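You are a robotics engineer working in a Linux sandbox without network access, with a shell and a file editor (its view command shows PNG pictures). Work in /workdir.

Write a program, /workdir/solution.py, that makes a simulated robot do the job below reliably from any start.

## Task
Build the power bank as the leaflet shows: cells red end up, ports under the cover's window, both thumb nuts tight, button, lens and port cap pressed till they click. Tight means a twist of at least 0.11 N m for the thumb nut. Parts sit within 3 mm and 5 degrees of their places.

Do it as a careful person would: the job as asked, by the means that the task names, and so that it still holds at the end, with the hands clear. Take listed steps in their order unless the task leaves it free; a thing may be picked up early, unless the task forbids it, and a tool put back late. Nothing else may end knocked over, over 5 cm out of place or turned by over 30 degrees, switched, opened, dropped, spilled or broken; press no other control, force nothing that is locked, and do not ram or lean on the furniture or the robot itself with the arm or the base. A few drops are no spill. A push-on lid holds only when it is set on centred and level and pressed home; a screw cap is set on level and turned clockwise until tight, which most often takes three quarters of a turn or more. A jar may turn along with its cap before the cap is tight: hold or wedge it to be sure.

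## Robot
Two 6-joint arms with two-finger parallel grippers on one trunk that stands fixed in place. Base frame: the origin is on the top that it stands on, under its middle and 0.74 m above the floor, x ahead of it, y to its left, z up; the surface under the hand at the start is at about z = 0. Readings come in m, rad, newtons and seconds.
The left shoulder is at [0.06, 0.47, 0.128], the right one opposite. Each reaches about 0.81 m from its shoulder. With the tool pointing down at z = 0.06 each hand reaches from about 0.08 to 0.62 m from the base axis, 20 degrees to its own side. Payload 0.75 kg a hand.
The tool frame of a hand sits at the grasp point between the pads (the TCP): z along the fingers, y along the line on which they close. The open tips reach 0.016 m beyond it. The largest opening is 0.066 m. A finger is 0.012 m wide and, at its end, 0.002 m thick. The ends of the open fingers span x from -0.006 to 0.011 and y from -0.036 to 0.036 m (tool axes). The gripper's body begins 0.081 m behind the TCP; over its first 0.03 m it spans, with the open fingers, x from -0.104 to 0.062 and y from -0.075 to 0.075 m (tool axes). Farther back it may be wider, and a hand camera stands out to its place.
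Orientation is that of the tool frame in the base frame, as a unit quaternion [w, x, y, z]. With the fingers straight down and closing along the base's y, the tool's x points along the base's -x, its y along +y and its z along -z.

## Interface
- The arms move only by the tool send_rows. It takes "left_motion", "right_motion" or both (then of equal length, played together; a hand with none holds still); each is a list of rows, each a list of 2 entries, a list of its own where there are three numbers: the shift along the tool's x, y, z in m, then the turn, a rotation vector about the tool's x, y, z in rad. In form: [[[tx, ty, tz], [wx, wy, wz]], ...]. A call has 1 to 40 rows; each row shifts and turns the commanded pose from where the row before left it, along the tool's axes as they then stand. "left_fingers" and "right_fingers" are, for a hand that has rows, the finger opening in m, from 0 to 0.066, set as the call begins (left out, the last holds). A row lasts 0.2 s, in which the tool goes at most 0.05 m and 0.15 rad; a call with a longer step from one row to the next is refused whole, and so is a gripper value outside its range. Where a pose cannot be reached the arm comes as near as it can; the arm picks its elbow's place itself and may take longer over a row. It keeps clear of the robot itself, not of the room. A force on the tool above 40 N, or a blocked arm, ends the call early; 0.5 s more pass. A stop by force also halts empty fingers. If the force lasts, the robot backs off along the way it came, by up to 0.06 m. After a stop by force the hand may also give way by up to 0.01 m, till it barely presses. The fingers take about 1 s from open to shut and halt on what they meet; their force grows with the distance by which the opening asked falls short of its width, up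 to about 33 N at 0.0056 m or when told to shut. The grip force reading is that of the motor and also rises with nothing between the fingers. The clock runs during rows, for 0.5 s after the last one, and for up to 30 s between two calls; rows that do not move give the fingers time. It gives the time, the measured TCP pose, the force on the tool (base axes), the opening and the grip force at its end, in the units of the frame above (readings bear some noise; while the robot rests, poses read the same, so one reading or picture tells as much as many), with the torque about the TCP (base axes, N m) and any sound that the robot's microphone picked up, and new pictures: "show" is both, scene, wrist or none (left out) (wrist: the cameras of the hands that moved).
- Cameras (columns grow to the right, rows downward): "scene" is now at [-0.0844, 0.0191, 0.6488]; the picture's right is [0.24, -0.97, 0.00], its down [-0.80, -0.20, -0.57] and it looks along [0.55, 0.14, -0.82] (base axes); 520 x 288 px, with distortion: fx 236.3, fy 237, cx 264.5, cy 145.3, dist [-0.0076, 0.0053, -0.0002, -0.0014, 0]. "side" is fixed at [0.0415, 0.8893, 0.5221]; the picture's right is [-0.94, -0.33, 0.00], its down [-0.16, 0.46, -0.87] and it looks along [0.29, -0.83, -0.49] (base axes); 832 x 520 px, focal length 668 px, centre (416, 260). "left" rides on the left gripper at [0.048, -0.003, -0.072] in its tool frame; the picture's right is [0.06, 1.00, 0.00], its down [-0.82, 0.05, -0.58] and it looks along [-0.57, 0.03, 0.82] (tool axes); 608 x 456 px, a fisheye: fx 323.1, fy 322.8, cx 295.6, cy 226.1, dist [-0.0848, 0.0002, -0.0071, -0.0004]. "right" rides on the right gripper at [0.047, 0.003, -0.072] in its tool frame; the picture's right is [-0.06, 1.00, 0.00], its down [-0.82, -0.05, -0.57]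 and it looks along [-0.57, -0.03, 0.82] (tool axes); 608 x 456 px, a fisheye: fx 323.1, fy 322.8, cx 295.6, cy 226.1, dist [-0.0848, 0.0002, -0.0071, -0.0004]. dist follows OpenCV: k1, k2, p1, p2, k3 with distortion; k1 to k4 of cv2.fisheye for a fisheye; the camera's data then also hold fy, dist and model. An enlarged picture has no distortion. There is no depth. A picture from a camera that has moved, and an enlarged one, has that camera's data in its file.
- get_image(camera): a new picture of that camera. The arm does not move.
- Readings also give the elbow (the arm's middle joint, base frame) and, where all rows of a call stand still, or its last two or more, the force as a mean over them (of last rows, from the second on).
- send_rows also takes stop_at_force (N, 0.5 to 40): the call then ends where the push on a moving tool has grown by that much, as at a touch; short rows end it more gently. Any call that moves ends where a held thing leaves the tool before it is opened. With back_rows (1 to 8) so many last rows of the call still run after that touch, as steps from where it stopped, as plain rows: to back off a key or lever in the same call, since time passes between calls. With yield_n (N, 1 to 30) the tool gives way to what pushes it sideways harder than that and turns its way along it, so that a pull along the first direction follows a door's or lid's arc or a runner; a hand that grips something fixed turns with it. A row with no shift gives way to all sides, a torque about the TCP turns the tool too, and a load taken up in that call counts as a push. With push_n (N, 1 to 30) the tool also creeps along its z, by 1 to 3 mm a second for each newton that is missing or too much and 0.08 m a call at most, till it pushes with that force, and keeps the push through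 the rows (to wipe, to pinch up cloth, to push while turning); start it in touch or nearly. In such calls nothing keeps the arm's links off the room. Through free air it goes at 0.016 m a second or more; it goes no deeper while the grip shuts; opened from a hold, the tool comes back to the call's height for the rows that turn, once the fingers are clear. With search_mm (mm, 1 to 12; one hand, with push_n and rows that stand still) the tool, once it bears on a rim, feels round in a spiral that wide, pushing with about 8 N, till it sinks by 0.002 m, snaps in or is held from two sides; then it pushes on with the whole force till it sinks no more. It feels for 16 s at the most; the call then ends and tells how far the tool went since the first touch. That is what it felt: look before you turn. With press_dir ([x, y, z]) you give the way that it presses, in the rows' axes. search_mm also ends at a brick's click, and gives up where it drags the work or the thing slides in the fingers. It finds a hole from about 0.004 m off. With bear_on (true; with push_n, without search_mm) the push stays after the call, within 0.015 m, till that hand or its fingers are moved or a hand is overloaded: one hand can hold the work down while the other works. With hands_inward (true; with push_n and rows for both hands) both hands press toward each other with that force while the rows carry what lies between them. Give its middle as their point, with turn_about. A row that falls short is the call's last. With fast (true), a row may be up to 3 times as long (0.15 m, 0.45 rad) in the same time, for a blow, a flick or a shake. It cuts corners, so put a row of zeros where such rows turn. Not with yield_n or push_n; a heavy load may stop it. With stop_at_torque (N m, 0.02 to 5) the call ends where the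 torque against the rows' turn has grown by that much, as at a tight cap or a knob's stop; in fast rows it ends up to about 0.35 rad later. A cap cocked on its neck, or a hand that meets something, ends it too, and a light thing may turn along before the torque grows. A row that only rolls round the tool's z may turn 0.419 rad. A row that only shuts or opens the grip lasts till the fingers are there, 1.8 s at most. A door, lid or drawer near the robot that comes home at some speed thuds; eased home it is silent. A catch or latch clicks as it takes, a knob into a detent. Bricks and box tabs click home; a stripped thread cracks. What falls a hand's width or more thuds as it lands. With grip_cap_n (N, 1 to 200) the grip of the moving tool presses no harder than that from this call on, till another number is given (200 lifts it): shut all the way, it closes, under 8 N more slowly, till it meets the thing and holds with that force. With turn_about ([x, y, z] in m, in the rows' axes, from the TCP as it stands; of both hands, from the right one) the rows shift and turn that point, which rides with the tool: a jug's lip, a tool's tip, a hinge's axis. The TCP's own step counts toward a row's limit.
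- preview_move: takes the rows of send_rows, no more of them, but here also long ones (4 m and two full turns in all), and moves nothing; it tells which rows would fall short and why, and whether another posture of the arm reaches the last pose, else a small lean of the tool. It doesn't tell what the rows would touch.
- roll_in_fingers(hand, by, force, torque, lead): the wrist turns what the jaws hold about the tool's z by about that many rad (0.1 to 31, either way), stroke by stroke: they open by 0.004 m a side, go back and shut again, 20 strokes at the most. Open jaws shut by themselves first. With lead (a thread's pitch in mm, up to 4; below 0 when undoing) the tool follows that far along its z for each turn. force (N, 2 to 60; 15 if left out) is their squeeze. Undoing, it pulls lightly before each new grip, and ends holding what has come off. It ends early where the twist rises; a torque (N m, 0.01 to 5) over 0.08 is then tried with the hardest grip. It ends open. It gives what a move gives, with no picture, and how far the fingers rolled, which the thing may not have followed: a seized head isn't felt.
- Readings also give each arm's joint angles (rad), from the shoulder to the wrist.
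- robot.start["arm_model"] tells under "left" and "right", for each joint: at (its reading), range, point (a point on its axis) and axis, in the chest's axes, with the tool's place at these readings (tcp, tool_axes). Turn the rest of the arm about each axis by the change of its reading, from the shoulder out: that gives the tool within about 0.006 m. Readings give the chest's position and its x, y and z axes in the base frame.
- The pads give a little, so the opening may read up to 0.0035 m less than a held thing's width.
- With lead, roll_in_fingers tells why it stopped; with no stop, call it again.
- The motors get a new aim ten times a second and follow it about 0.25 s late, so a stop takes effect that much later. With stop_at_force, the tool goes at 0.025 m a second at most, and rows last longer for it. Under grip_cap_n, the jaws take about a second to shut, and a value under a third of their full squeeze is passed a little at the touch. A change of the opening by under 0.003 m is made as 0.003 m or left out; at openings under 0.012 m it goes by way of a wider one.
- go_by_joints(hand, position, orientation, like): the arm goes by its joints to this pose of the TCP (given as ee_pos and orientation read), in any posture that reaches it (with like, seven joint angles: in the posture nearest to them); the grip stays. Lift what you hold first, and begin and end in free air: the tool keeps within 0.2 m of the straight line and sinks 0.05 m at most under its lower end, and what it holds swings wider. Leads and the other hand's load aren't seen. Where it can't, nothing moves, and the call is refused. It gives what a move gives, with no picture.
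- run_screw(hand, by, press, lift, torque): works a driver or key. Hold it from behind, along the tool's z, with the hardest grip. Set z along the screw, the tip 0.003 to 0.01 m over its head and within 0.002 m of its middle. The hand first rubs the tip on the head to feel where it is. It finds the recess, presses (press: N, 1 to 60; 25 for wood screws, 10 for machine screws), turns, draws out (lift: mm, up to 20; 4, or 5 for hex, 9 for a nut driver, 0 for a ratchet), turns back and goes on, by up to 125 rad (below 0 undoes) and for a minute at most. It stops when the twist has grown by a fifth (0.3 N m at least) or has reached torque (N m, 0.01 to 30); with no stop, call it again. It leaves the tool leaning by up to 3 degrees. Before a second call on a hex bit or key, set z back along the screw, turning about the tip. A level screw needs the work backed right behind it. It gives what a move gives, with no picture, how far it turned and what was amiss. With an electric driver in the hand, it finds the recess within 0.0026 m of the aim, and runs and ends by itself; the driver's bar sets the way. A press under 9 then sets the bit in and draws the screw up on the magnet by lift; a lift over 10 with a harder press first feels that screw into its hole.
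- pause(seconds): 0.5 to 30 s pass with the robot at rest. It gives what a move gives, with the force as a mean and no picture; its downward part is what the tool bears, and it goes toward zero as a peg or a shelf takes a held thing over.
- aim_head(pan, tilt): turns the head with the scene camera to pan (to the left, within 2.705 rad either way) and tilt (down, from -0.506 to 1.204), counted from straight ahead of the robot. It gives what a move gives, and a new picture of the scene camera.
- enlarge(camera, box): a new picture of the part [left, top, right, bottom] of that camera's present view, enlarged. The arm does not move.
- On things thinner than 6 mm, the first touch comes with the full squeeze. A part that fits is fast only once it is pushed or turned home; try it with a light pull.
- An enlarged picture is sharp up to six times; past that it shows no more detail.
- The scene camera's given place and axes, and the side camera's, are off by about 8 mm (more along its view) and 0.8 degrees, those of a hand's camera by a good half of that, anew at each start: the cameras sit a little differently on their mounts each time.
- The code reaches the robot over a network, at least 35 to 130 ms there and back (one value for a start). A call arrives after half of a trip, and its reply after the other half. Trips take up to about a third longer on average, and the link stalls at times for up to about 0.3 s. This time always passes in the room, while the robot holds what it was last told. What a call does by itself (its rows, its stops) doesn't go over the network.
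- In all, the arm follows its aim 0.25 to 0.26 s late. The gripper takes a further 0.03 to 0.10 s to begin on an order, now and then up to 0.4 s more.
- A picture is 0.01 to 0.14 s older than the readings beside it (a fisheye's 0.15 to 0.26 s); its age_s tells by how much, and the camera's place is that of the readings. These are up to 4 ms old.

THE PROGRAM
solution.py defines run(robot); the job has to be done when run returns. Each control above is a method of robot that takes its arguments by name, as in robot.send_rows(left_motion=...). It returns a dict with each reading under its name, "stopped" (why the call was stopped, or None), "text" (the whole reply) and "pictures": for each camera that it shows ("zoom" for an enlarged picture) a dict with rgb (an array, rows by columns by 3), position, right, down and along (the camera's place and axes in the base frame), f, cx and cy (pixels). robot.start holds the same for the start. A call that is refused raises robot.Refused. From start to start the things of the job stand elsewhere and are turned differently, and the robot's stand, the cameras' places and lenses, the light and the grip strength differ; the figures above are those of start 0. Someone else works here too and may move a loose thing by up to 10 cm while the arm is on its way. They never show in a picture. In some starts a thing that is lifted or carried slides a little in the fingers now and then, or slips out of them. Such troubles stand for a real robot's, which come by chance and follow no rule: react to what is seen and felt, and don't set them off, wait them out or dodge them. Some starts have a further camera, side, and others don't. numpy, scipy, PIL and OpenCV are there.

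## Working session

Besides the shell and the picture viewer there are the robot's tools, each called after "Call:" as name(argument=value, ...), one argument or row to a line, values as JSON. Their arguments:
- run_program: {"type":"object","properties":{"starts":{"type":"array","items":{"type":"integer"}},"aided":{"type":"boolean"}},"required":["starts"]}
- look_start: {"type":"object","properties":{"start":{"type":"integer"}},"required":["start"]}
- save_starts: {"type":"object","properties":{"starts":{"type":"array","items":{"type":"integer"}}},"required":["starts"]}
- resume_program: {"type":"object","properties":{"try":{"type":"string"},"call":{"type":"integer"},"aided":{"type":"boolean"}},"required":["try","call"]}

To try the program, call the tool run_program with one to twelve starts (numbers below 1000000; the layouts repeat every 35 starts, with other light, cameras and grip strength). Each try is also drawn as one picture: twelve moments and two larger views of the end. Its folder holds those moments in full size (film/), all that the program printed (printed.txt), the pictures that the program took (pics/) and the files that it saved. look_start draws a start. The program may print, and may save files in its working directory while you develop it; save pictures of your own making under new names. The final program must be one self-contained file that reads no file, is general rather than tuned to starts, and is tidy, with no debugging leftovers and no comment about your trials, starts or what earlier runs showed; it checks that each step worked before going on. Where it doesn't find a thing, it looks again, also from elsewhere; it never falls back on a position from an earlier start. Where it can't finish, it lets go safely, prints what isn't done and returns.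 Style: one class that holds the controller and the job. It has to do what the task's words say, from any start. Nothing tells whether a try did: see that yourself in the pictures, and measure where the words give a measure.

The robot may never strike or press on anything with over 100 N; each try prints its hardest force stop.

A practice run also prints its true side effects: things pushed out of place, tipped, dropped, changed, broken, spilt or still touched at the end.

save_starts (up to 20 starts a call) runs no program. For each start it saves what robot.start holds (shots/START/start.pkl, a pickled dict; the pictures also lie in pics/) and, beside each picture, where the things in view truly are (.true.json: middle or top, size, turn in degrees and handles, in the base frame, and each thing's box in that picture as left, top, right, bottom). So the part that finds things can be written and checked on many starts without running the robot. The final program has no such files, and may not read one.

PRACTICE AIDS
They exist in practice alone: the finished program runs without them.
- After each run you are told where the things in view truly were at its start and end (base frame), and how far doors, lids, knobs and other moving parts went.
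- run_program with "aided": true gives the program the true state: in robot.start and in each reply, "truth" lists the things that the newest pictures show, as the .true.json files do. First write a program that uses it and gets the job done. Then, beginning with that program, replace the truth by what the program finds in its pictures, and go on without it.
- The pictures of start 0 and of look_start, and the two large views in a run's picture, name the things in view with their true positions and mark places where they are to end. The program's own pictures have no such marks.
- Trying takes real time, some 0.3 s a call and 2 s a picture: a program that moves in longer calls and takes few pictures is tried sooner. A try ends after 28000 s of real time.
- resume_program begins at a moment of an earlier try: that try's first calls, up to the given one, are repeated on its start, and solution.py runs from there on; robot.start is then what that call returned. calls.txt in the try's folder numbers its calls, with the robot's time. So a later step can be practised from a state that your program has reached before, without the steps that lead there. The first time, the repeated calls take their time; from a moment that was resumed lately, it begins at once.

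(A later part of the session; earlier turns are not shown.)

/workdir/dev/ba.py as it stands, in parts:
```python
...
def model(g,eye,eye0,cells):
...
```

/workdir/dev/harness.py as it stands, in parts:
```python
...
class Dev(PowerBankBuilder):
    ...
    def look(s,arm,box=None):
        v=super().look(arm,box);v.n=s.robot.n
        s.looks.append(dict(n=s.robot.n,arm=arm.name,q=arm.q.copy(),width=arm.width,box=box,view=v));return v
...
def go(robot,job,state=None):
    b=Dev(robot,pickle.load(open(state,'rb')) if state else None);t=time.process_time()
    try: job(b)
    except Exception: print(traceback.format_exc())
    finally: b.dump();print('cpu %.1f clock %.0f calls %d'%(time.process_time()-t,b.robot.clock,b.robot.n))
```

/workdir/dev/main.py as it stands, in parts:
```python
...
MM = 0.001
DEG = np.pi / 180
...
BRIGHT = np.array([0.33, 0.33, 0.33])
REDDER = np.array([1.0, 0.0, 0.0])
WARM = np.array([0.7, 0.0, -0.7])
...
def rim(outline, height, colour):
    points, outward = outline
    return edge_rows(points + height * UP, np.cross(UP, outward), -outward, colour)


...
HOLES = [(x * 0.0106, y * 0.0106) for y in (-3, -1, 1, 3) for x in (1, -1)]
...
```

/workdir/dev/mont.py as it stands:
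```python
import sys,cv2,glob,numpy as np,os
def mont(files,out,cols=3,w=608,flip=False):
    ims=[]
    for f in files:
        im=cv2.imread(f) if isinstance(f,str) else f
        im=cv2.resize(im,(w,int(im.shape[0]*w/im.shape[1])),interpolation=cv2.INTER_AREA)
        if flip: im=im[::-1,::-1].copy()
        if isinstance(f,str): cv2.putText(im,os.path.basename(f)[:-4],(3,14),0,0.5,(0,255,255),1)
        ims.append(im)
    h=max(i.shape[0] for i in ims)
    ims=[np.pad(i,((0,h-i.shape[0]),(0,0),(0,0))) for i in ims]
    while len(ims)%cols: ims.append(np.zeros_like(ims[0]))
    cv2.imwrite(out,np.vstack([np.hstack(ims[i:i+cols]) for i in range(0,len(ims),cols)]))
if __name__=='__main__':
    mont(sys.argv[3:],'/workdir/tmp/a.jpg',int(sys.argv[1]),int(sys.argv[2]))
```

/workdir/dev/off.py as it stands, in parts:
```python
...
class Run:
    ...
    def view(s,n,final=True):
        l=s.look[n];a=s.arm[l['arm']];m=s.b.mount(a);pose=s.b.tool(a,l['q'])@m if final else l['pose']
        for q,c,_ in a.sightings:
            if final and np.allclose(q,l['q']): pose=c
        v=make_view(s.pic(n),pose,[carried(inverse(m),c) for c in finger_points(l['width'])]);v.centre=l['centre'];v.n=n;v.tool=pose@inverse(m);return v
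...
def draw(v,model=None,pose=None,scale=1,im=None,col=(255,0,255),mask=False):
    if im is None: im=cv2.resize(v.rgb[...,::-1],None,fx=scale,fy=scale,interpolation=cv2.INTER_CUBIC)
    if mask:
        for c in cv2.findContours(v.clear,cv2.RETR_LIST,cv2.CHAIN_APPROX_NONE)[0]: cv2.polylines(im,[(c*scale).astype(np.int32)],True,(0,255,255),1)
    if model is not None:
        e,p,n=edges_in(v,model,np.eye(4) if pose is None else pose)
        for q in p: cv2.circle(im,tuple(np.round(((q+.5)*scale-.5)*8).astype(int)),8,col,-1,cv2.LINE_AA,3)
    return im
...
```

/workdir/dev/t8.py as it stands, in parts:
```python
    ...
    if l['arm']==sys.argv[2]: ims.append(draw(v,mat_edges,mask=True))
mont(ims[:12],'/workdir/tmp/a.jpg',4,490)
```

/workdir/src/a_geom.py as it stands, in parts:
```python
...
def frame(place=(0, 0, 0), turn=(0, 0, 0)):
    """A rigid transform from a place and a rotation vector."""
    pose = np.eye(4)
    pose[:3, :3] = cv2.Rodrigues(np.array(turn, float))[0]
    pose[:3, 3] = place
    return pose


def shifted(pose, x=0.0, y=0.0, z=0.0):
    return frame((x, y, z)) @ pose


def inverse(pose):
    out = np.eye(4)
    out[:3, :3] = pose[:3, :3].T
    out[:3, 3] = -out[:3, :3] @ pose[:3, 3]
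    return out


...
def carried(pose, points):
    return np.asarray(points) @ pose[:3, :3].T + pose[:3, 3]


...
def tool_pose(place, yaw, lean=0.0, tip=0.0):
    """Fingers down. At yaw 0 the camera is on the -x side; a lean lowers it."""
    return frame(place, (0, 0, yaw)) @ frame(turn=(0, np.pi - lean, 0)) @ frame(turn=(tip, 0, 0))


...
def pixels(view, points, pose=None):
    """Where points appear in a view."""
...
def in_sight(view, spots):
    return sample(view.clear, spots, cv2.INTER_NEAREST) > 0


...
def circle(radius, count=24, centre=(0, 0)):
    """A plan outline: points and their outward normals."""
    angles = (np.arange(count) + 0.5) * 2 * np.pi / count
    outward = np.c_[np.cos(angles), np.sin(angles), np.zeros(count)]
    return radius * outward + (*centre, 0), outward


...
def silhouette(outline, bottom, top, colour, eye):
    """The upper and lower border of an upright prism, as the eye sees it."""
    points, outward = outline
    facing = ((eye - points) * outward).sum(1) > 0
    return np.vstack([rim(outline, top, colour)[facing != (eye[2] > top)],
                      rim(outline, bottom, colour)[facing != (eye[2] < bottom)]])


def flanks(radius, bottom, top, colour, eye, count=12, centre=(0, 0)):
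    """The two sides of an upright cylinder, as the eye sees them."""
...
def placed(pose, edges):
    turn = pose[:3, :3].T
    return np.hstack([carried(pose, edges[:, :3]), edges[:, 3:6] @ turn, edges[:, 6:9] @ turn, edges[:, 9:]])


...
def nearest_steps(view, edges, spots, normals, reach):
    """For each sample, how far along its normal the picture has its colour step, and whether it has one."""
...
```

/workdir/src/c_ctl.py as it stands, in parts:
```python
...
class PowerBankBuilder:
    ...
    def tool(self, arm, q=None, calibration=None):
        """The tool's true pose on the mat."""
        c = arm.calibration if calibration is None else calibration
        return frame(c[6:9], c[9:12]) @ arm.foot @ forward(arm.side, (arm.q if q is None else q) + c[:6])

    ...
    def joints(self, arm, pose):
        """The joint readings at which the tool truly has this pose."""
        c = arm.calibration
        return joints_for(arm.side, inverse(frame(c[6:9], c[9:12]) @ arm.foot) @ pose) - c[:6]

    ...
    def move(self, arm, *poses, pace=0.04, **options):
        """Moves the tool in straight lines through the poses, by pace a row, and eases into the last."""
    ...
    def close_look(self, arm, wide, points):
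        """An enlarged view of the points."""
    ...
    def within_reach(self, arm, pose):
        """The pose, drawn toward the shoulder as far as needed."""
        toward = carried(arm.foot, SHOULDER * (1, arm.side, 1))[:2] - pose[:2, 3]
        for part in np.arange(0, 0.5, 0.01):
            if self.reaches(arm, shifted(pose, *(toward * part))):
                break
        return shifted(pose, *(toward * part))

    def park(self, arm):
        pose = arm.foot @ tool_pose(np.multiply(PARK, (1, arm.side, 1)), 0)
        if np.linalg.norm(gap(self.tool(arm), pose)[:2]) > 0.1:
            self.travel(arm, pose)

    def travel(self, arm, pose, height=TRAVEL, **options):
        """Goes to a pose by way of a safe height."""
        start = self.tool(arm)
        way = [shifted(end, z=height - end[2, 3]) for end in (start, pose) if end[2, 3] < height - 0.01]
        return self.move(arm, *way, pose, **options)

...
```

```bash
cd /workdir; cat >> dev/harness.py <<'EOF'
def peek(b,arm,target,size,yaw,lean,dist,ang=15,tip=0):
    T=tool_pose((0,0,0),yaw*DEG,lean*DEG,tip*DEG);local=np.array([.048-dist*np.sin(ang*DEG),0,-.072+dist*np.cos(ang*DEG)])
    T[:3,3]=np.array(target)-T[:3,:3]@local;T=b.within_reach(arm,T)
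    if np.linalg.norm(T[:2,3]-b.tool(arm)[:2,3])>.1 or abs(b.joints(arm,T)-arm.q)[5]>.5: b.travel(arm,T,height=.17)
    else: b.move(arm,T)
    w=b.look(arm);pts=np.array(target)+np.array([(x,y,z) for x in(-1,1) for y in(-1,1) for z in(-1,1)])*size
    return w,b.close_look(arm,w,pts)
EOF
cat > solution.py <<'EOF'
import sys; sys.path.insert(0,'/workdir/dev')
from harness import *
def job(b):
    L,R=b.left,b.right
    for t,sz,vs in (((.375,.16,.015),(.018,.018,.008),((-30,-10,.15),(-30,30,.15),(-110,25,.2))),
                    ((.42,.11,.014),(.008,.008,.007),((-60,-10,.14),(-60,30,.16))),
                    ((.418,.01,.024),(.03,.062,.006),((-40,0,.17),(-90,20,.17),(-10,15,.17))),
                    ((.331,.01,.024),(.025,.06,.006),((-90,-10,.17),(-20,25,.17))),
                    ((.308,.118,.12),(.008,.008,.008),((-20,40,.15),(-70,30,.17))),
                    ((.308,.222,.12),(.008,.008,.008),((0,40,.15),)),
                    ((.308,.21,.018),(.03,.025,.004),((0,30,.24),(-80,25,.25))),
                    ((.456,.183,.04),(.045,.045,.01),((-30,-15,.17),(-30,25,.2))),
                    ((.413,.405,.095),(.03,.062,.005),((0,-15,.18),(-90,-10,.18),(0,25,.2))),
                    ((.248,.44,.016),(.016,.016,.008),((0,-15,.2),(-90,25,.22))),
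                    ((.248,.29,.045),(.012,.012,.035),((0,35,.2),))):
        for v in vs: peek(b,L,t,sz,*v);print(b.robot.n,t,v)
    b.park(L)
    for t,sz,vs in (((.42,-.092,.014),(.008,.008,.007),((30,-10,.14),(30,30,.15))),
                    ((.42,-.135,.014),(.016,.016,.008),((30,-10,.14),(30,30,.15))),
                    ((.215,-.084,.014),(.008,.008,.007),((30,-10,.14),(30,30,.15))),
                    ((.241,-.15,.009),(.012,.012,.012),((30,-10,.14),(90,30,.15))),
                    ((.29,0,.016),(.06,.06,.008),((90,60,.2),))):
        for v in vs: peek(b,R,t,sz,*v);print(b.robot.n,t,v)
def run(robot): go(robot,job,'/workdir/runs/009_start0/ck_cal.pkl')
EOF
```

```text
(no output)
```

Call:
resume_program(
  try="009_start0",
  call=71,
)

```text
start 0: the program ran to its end; ended at 236 s after 129 calls; force stops 0; side effects: none; picture: runs/010_start0/film.png
truly, at the start (base frame, m): cell cage middle [0.456, 0.183, 0.028], turned -122.0 degrees; cell middle [0.264, 0.478, 0.041], turned 172.0 degrees; cell middle [0.248, 0.39, 0.041], turned -90.0 degrees; cell middle [0.248, 0.34, 0.041], turned -90.0 degrees; cell middle [0.248, 0.29, 0.041], turned -90.0 degrees; cell middle [0.3, 0.44, 0.041], turned -90.0 degrees; cell middle [0.3, 0.39, 0.041], turned -90.0 degrees; cell middle [0.3, 0.34, 0.041], turned -90.0 degrees; cell middle [0.3, 0.29, 0.041], turned -90.0 degrees; contact plate middle [0.251, 0.01, 0.022], turned -90.0 degrees; spacer middle [0.325, -0.149, 0.006], turned -97.0 degrees; spacer middle [0.215, -0.084, 0.014], turned 175.0 degrees; charger board middle [0.331, 0.01, 0.026], turned -90.0 degrees; orange case middle [0.413, 0.405, 0.054], turned -90.0 degrees; top cover middle [0.418, 0.01, 0.026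], turned -90.0 degrees; thumb nut middle [0.241, -0.15, 0.009], turned -64.0 degrees
truly, at the end (base frame, m): cell cage middle [0.456, 0.183, 0.028], turned -122.0 degrees; cell middle [0.264, 0.478, 0.041], turned 172.0 degrees; cell middle [0.248, 0.39, 0.041], turned -90.0 degrees; cell middle [0.248, 0.34, 0.041], turned -90.0 degrees; cell middle [0.248, 0.29, 0.041], turned -90.0 degrees; cell middle [0.3, 0.44, 0.041], turned -90.0 degrees; cell middle [0.3, 0.39, 0.041], turned -90.0 degrees; cell middle [0.3, 0.34, 0.041], turned -90.0 degrees; cell middle [0.3, 0.29, 0.041], turned -90.0 degrees; contact plate middle [0.251, 0.01, 0.022], turned -90.0 degrees; spacer middle [0.325, -0.149, 0.006], turned -97.0 degrees; spacer middle [0.215, -0.084, 0.014], turned 175.0 degrees; charger board middle [0.331, 0.01, 0.026], turned -90.0 degrees; orange case middle [0.413, 0.405, 0.054], turned -90.0 degrees; top cover middle [0.418, 0.01, 0.026], turned -90.0 degrees; thumb nut middle [0.241, -0.15, 0.009], turned -64.0 degrees
75 (0.375, 0.16, 0.015) (-30, -10, 0.15)
79 (0.375, 0.16, 0.015) (-30, 30, 0.15)
83 (0.375, 0.16, 0.015) (-110, 25, 0.2)
87 (0.42, 0.11, 0.014) (-60, -10, 0.14)
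91 (0.42, 0.11, 0.014) (-60, 30, 0.16)
95 (0.418, 0.01, 0.024) (-40, 0, 0.17)
99 (0.418, 0.01, 0.024) (-90, 20, 0.17)
103 (0.418, 0.01, 0.024) (-10, 15, 0.17)
107 (0.331, 0.01, 0.024) (-90, -10, 0.17)
111 (0.331, 0.01, 0.024) (-20, 25, 0.17)
115 (0.308, 0.118, 0.12) (-20, 40, 0.15)
119 (0.308, 0.118, 0.12) (-70, 30, 0.17)
123 (0.308, 0.222, 0.12) (0, 40, 0.15)
127 (0.308, 0.21, 0.018) (0, 30, 0.24)
131 (0.308, 0.21, 0.018) (-80, 25, 0.25)
135 (0.456, 0.183, 0.04) (-30, -15, 0.17)
139 (0.456, 0.183, 0.04) (-30, 25, 0.2)
143 (0.413, 0.405, 0.095) (0, -15, 0.18)
147 (0.413, 0.405, 0.095) (-90, -10, 0.18)
151 (0.413, 0.405, 0.095) (0, 25, 0.2)
155 (0.248, 0.44, 0.016) (0, -15, 0.2)
159 (0.248, 0.44, 0.016) (-90, 25, 0.22)
163 (0.248, 0.29, 0.045) (0, 35, 0.2)
168 (0.42, -0.092, 0.014) (30, -10, 0.14)
172 (0.42, -0.092, 0.014) (30, 30, 0.15)
176 (0.42, -0.135, 0.014) (30, -10, 0.14)
180 (0.42, -0.135, 0.014) (30, 30, 0.15)
184 (0.215, -0.084, 0.014) (30, -10, 0.14)
188 (0.215, -0.084, 0.014) (30, 30, 0.15)
192 (0.241, -0.15, 0.009) (30, -10, 0.14)
196 (0.241, -0.15, 0.009) (90, 30, 0.15)
200 (0.29, 0, 0.016) (90, 60, 0.2)
cpu 1.9 clock 236 calls 200
```

```bash
cd /workdir; cat > dev/t9.py <<'EOF'
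from off import *
r=Run(sys.argv[1]);ims=[]
for n in sys.argv[4:]:
    im=cv2.imread(r.files[int(n)]);cv2.putText(im,n,(3,22),0,0.8,(0,255,255),2);ims.append(im)
mont(ims,'/workdir/tmp/a.jpg',int(sys.argv[2]),int(sys.argv[3]))
EOF
python3 dev/t9.py 010_start0 4 490 75 79 83 87 91 95 99 103 107 111 115 119
```

```text
(no output)
```

View /workdir/tmp/a.jpg

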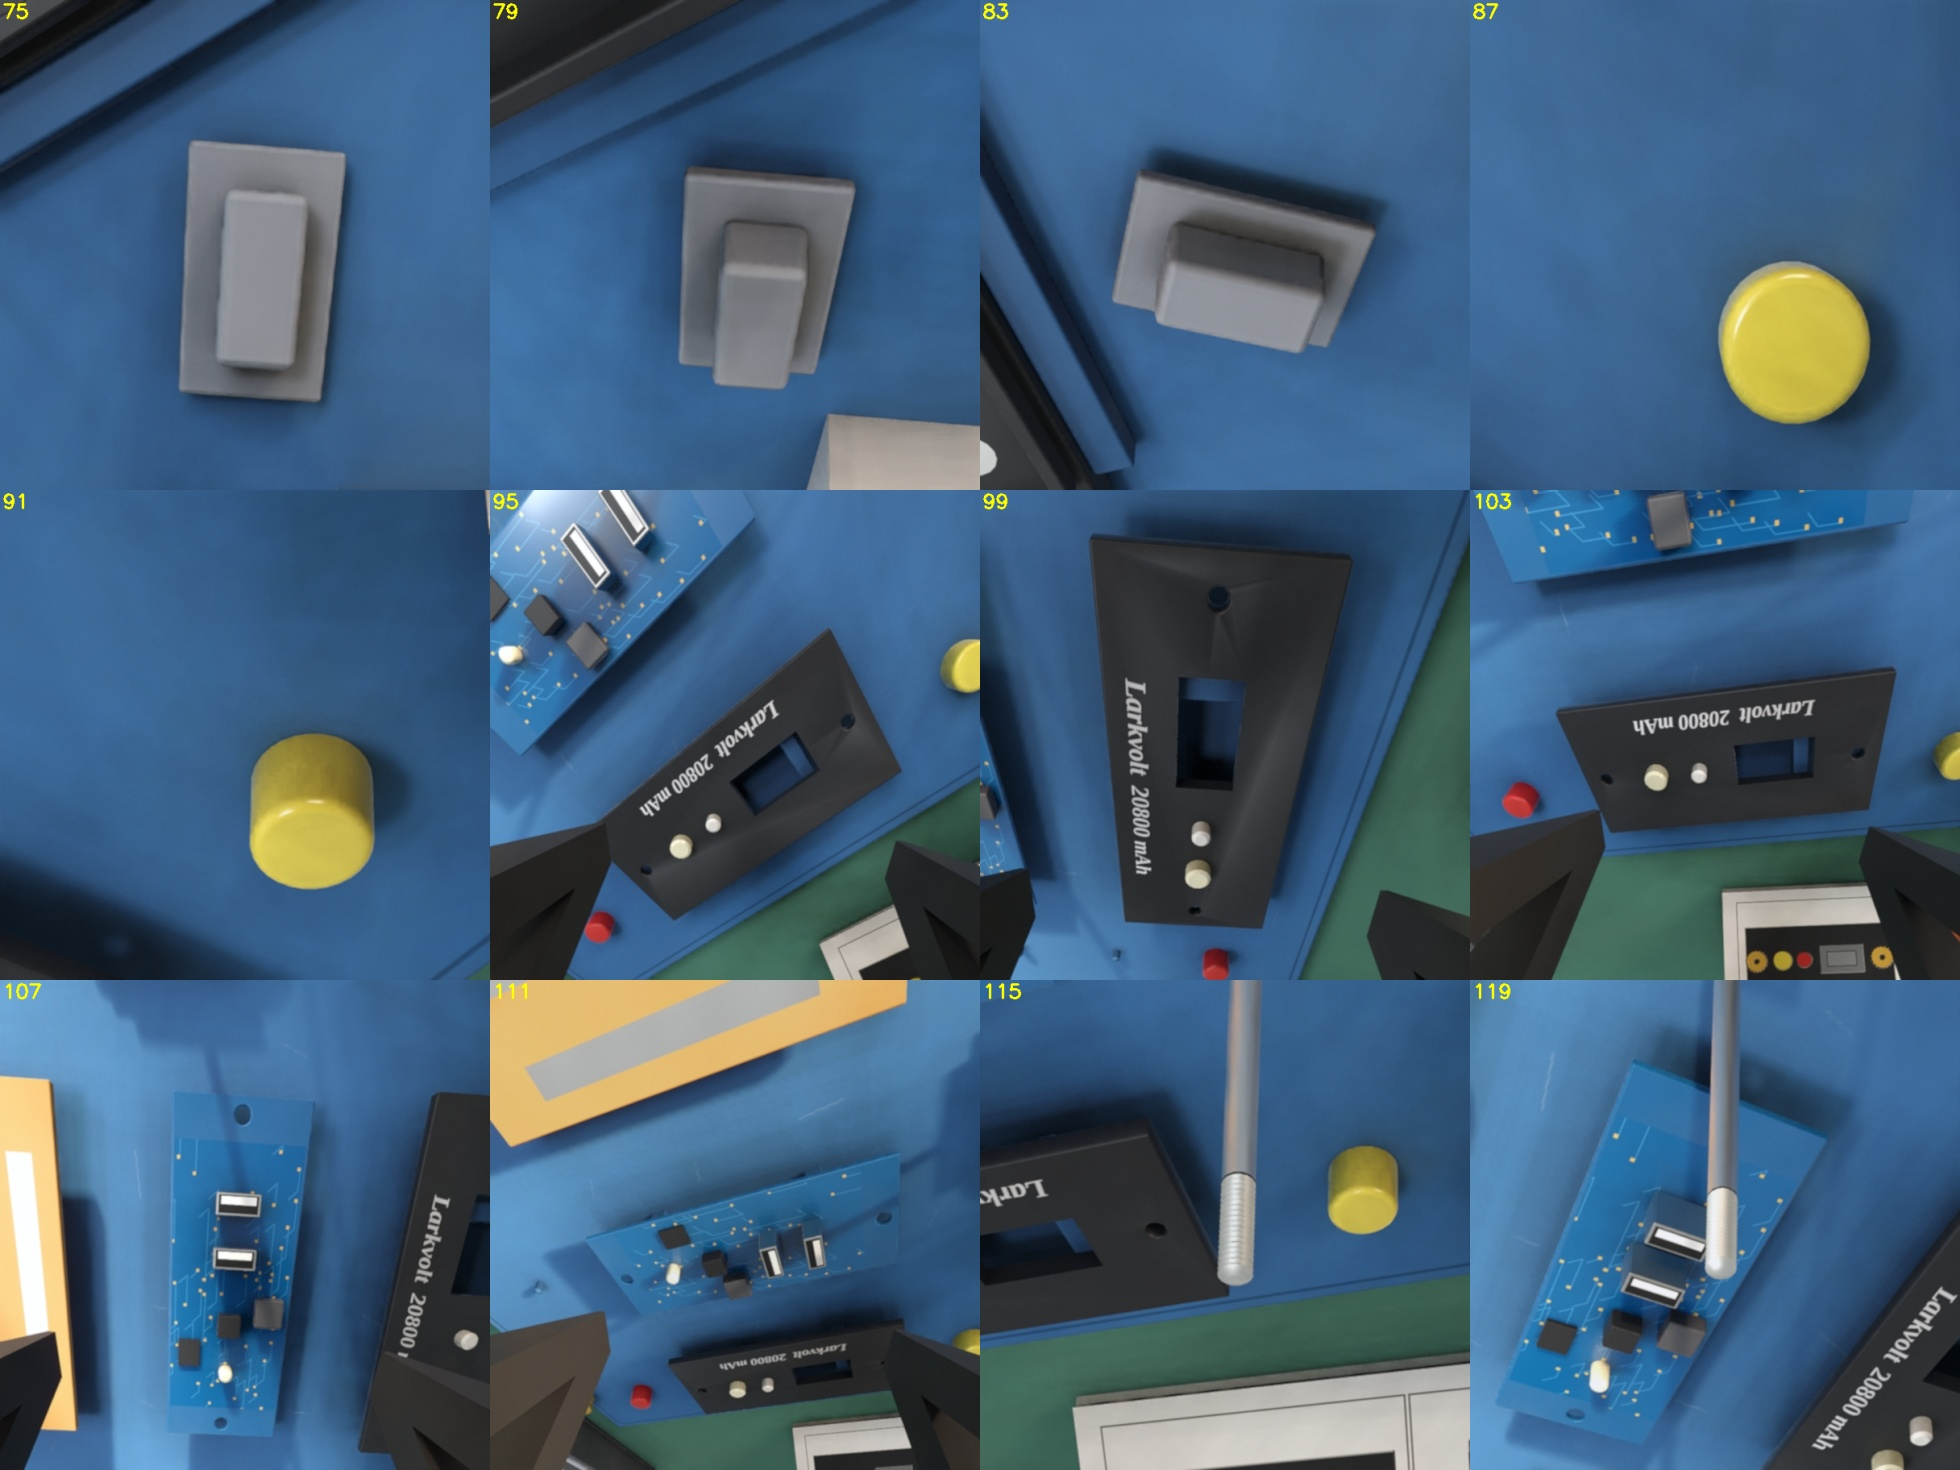

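```bash
cd /workdir; python3 dev/t9.py 010_start0 5 390 127 131 135 139 143 147 151 155 159 163 168 172 176 180 184 188 192 196 200 123
```

```text
(no output)
```

View /workdir/tmp/a.jpg

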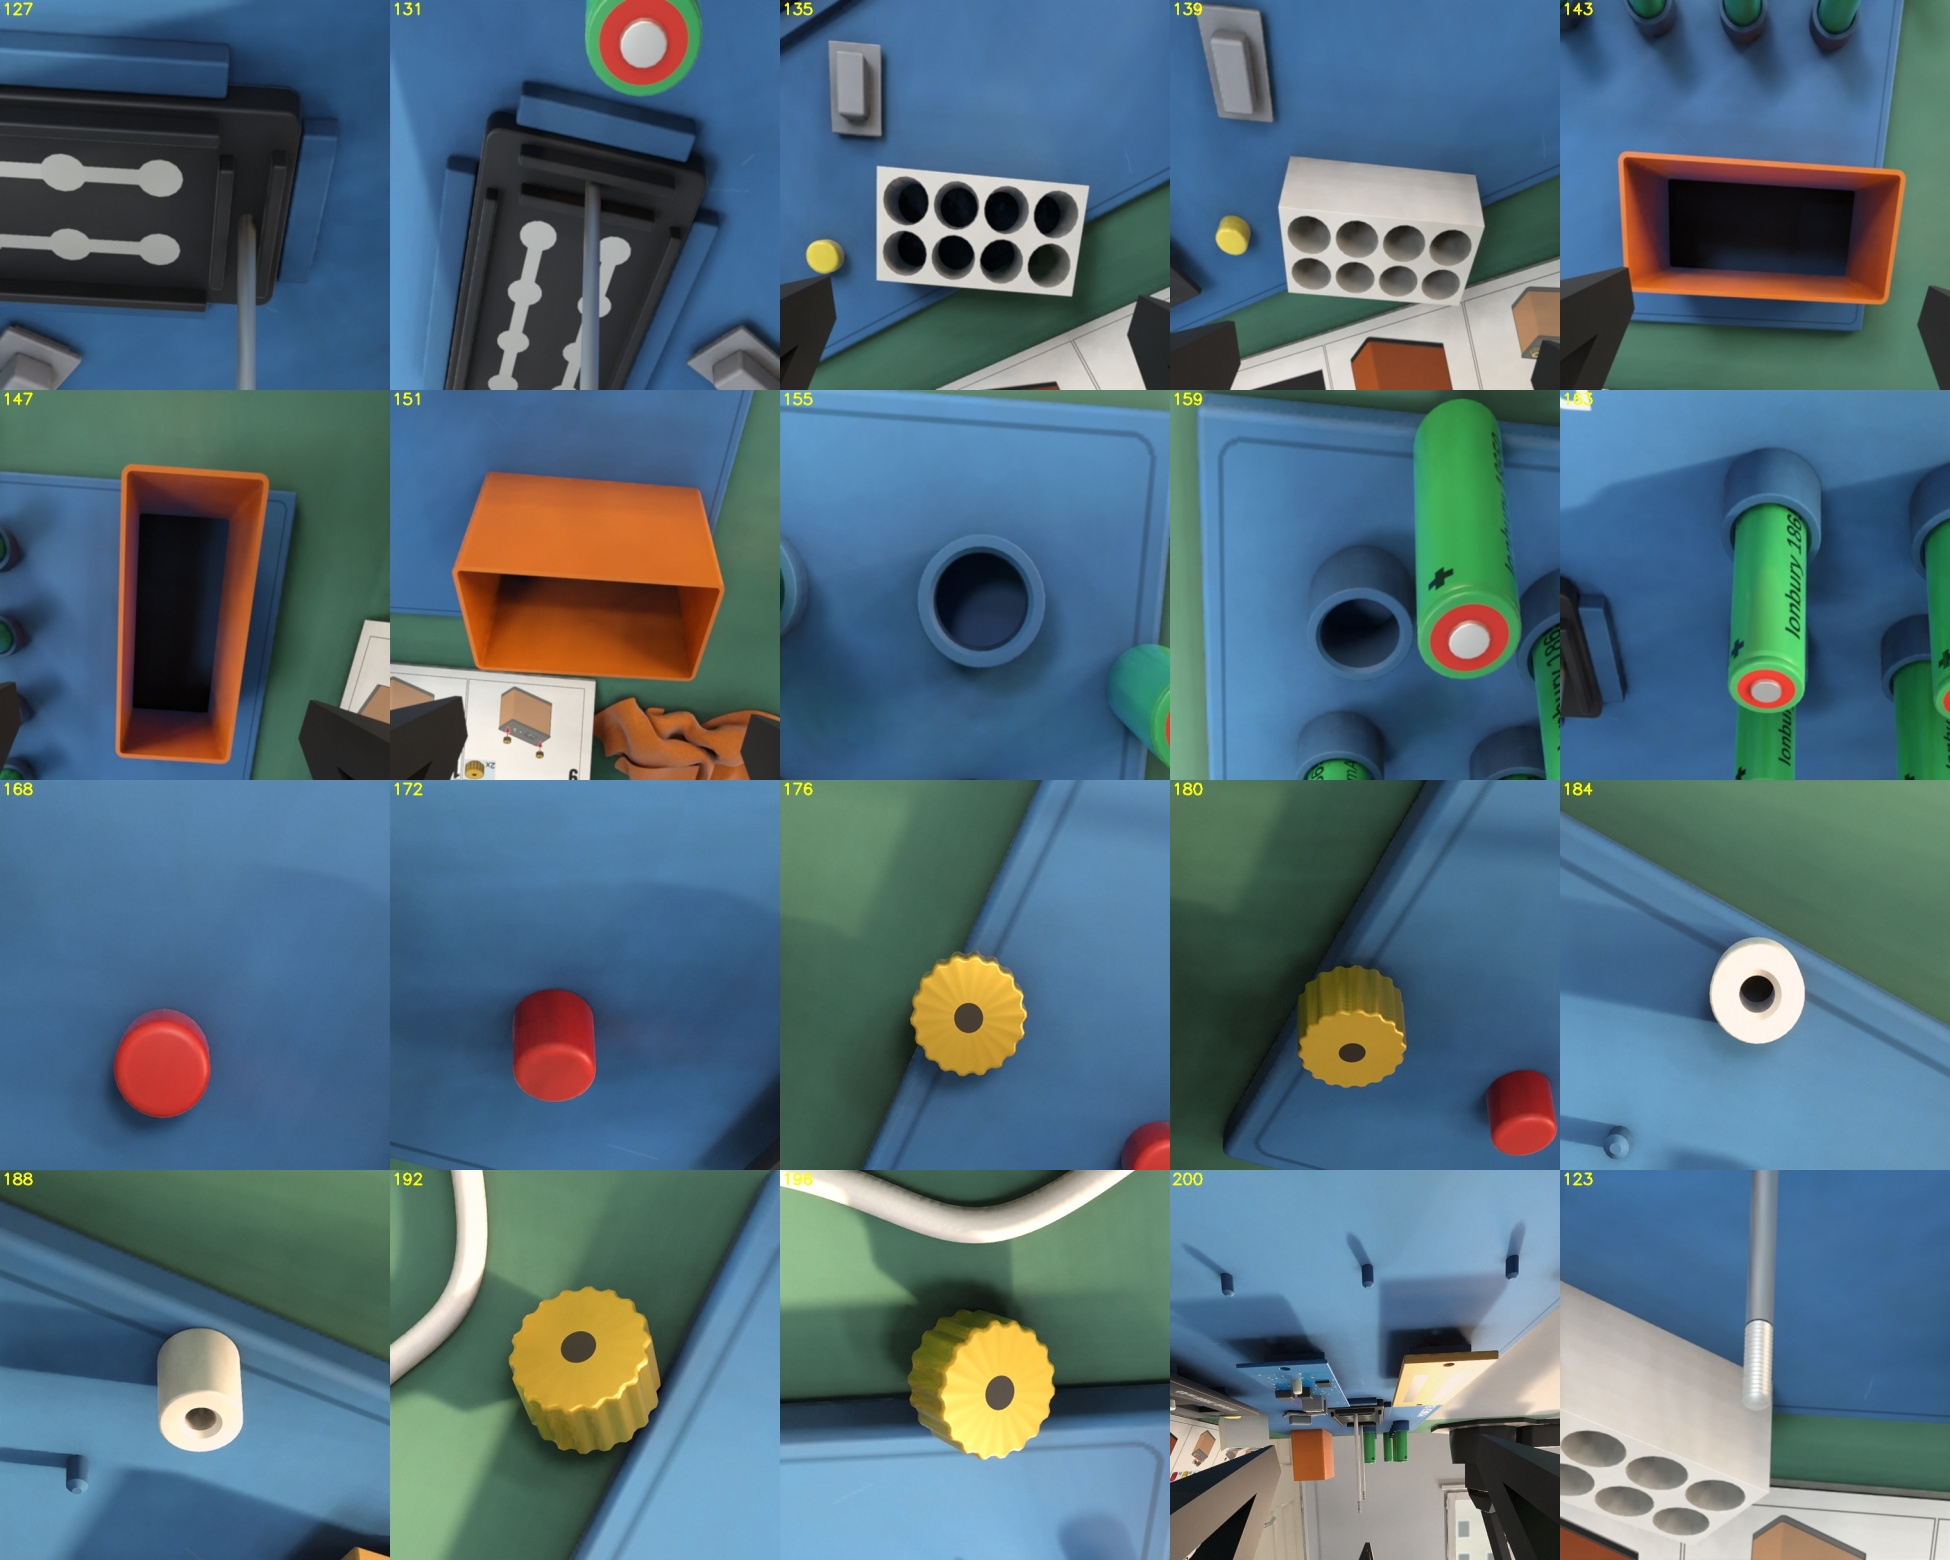

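```bash
cd /workdir; cat > dev/geo.py <<'EOF'
from off import *
def gfit(views,model,g,free,reach=(2,1.5,1,.6,.4,.3,.2),shift=0.2e-3,show=None):
    # model(g,eye)->edges in world ; g in mm ; every view may shift a little
    g=dict(g);off=np.zeros((len(views),3))
    for rc in reach:
        H=np.zeros((len(free)+3*len(views),)*2);b=np.zeros(len(H));allr=[]
        for i,v in enumerate(views):
            cam=shifted(v.pose,*off[i]);eye=cam[:3,3];E=model(g,eye);sp=pixels(v,E[:,:3],cam)
            al=pixels(v,E[:,:3]+1e-4*E[:,3:6],cam)-sp;iw=pixels(v,E[:,:3]+1e-4*E[:,6:9],cam)-sp
            n=al[:,::-1]*(1,-1);n/=np.linalg.norm(n,axis=1,keepdims=True)+1e-12;n*=np.sign((n*iw).sum(1,keepdims=True))
            w=1.5+rc*1e-3*v.focal[0]/np.median(np.linalg.norm(E[:,:3]-eye,axis=1));m,ok=nearest_steps(v,E,sp,n,w);ok&=in_sight(v,sp)
            J=np.zeros((len(E),len(H)))
            for j,k in enumerate(free):
                E2=model({**g,k:g[k]+1e-5},eye);J[:,j]=((pixels(v,E2[:,:3],cam)-sp)*n).sum(1)/1e-5
            for j in range(3): J[:,len(free)+3*i+j]=((pixels(v,E[:,:3]-1e-6*np.eye(3)[j],cam)-sp)*n).sum(1)/1e-6
            W=ok/(1+(3*m/w)**2)/(0.3*w)**2;H+=J.T@(J*W[:,None]);b+=J.T@(W*m);allr.append(m[ok])
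        P=np.r_[[1/9.]*len(free),[shift**-2]*3*len(views)];H+=np.diag(P);b[len(free):]-=off.ravel()*shift**-2
        x=np.linalg.solve(H,b)
        for j,k in enumerate(free): g[k]+=x[j]
        off+=x[len(free):].reshape(-1,3)
    sd=np.sqrt(np.diag(np.linalg.inv(H)));print(' '.join(f'{k}={g[k]:.2f}({s:.2f})' for k,s in zip(free,sd)),'| res',np.median(abs(np.concatenate(allr))).round(2),'off',np.abs(off).max(0)*1000)
    ims=[]
    for v,o in zip(views,off): v.pose=shifted(v.pose,*o);ims.append(draw(v,lambda e:model(g,e)))
    return g,ims
def rect_n(hx,hy,n=12,c=(0,0),corner=1):
    P,N=[],[]
    for o,r,h in(((1,0),hx,hy),((0,1),hy,hx),((-1,0),hx,hy),((0,-1),hy,hx)):
        for a in np.linspace(corner-h,h-corner,n): P.append((o[0]*r-o[1]*a,o[1]*r+o[0]*a,0));N.append((*o,0))
    return (np.array(P)+(*c,0))*MM,np.array(N,float)
def at(g,f):
    def m(g,eye):
        T=frame((g['x']*MM,g['y']*MM,g.get('z',0)*MM),(0,0,g.get('yaw',0)*DEG));return placed(T,f(g,carried(inverse(T),eye)))
    return m
def circ(r,n=24,c=(0,0)): return circle(r*MM,n,np.array(c)*MM)
EOF
cat > dev/t10.py <<'EOF'
from geo import *
r=Run('010_start0');V=lambda *n:[r.view(i) for i in n];out=[]
YEL=np.array([.5,.3,-.8])
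def go(name,ns,f,g,free=None,**k):
    print(name,end=': ');g,ims=gfit(V(*ns),at(g,f),g,free or [k for k in g if k!='z'],**k);out.extend(ims[:2]);return g
v=r.view(75);import itertools
go('cap',(75,79,83),lambda g,e:np.vstack([silhouette(rect_n(g['hx'],g['hy']),g['z0']*MM,g['z1']*MM,WARM,e)]),dict(x=375,y=160,z=8,yaw=62,hx=9.5,hy=16,z0=4,z1=6),reach=(5,4,3,2,1,.5,.3,.2))
can=lambda col:lambda g,e:np.vstack([silhouette(circ(g['r'],48),0,g['h']*MM,col,e),flanks(g['r']*MM,.002,g['h']*MM-.002,col,e)])
go('lens',(87,91),can(YEL),dict(x=422,y=107,z=8,r=7,h=10),reach=(6,5,3,2,1,.5,.3,.2))
go('button',(168,172),can(WARM),dict(x=423,y=-92,z=8,r=6,h=10),reach=(6,5,3,2,1,.5,.3,.2))
go('spacer',(184,188),lambda g,e:np.vstack([can(REDDER)(g,e)]),dict(x=215,y=-84,z=8,r=6,h=12))
go('nut',(176,180),lambda g,e:np.vstack([can(YEL)(g,e),rim(circ(g['dot']),g['h']*MM,-YEL)]),dict(x=420,y=-135,z=8,r=9,h=13,dot=2.2),reach=(5,3,2,1,.7,.5))
go('cage',(135,139),lambda g,e:np.vstack([silhouette(rect_n(g['hx'],g['hy']),0,g['h']*MM,REDDER,e)]+[rim(circ(g['r'],16,np.array(h)/.0212*g['p']),g['h']*MM,-BRIGHT) for h in HOLES]),dict(x=456,y=183,z=8,yaw=-32,hx=23,hy=44,h=40,r=9.4,p=21.2))
go('case',(143,147,151),lambda g,e:np.vstack([silhouette(rect_n(g['hx'],g['hy'],corner=5),0,g['h']*MM,WARM,e),rim(rect_n(g['hx']-g['w'],g['hy']-g['w'],corner=5),g['h']*MM,-BRIGHT)]),dict(x=413,y=405,z=8,yaw=0,hx=29,hy=61,h=92,w=2))
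go('cover',(95,99,103),lambda g,e:np.vstack([silhouette(rect_n(g['hx'],g['hy']),0,g['h']*MM,-np.array([0,.4,.6]),e),rim(circ(g['r1'],16,(0,g['y1'])),g['h1']*MM,BRIGHT),rim(circ(g['r2'],16,(0,g['y2'])),g['h2']*MM,BRIGHT)]),dict(x=418,y=10,z=20,yaw=0,hx=29,hy=61,h=4,r1=2.7,y1=-15,h1=10,r2=4,y2=-32,h2=10),reach=(3,2,2,1,.5,.3,.2))
go('socket',(155,159),lambda g,e:rim(circ(g['r']),g['h']*MM,-BRIGHT),dict(x=248,y=440,z=8,r=9.8,h=16),reach=(3,2,2,1,.5,.3,.2))
mont(out,'/workdir/tmp/a.jpg',6,325)
EOF
python3 dev/t10.py
```

```text
cap: x=375.74(0.13) y=161.14(0.14) yaw=59.02(0.07) hx=11.26(0.03) hy=17.56(0.04) z0=3.75(0.26) z1=8.62(0.27) | res 0.16 off [0.07 0.13 0.24]
lens: x=414.67(2.11) y=106.35(0.85) r=9.61(2.11) h=14.17(2.99) | res 0.84 off [0. 0. 0.]
button: x=430.96(0.17) y=-91.99(0.15) r=6.49(0.02) h=2.94(0.49) | res 0.43 off [0.18 0.18 0.25]
spacer: x=214.86(0.16) y=-83.74(0.15) r=6.06(0.01) h=11.63(0.07) | res 0.2 off [0.   0.31 0.3 ]
nut: x=423.95(0.17) y=-134.48(0.15) r=9.08(0.03) h=10.73(0.14) dot=2.32(0.03) | res 1.38 off [0.61 0.22 0.72]
cage: x=456.36(0.15) y=182.97(0.14) yaw=-31.71(0.03) hx=23.12(0.04) hy=44.16(0.05) h=39.91(0.12) r=9.43(0.01) p=21.25(0.02) | res 0.11 off [0.11 0.17 0.17]
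case: x=413.26(0.12) y=404.90(0.12) yaw=0.03(0.03) hx=29.13(0.04) hy=61.20(0.05) h=92.12(0.14) w=2.15(0.02) | res 0.09 off [0.2  0.18 0.36]
cover: x=418.54(0.13) y=10.03(0.14) yaw=0.06(0.03) hx=28.99(0.07) hy=61.21(0.12) h=3.91(0.26) r1=3.10(0.03) y1=-12.18(0.07) h1=8.98(0.19) r2=4.60(0.03) y2=-30.28(0.09) h2=9.01(0.20) | res 0.17 off [0.21 0.38 0.3 ]
socket: x=248.24(0.14) y=440.12(0.20) r=9.59(0.03) h=15.78(0.42) | res 0.12 off [0.32 0.02 0.02]
```

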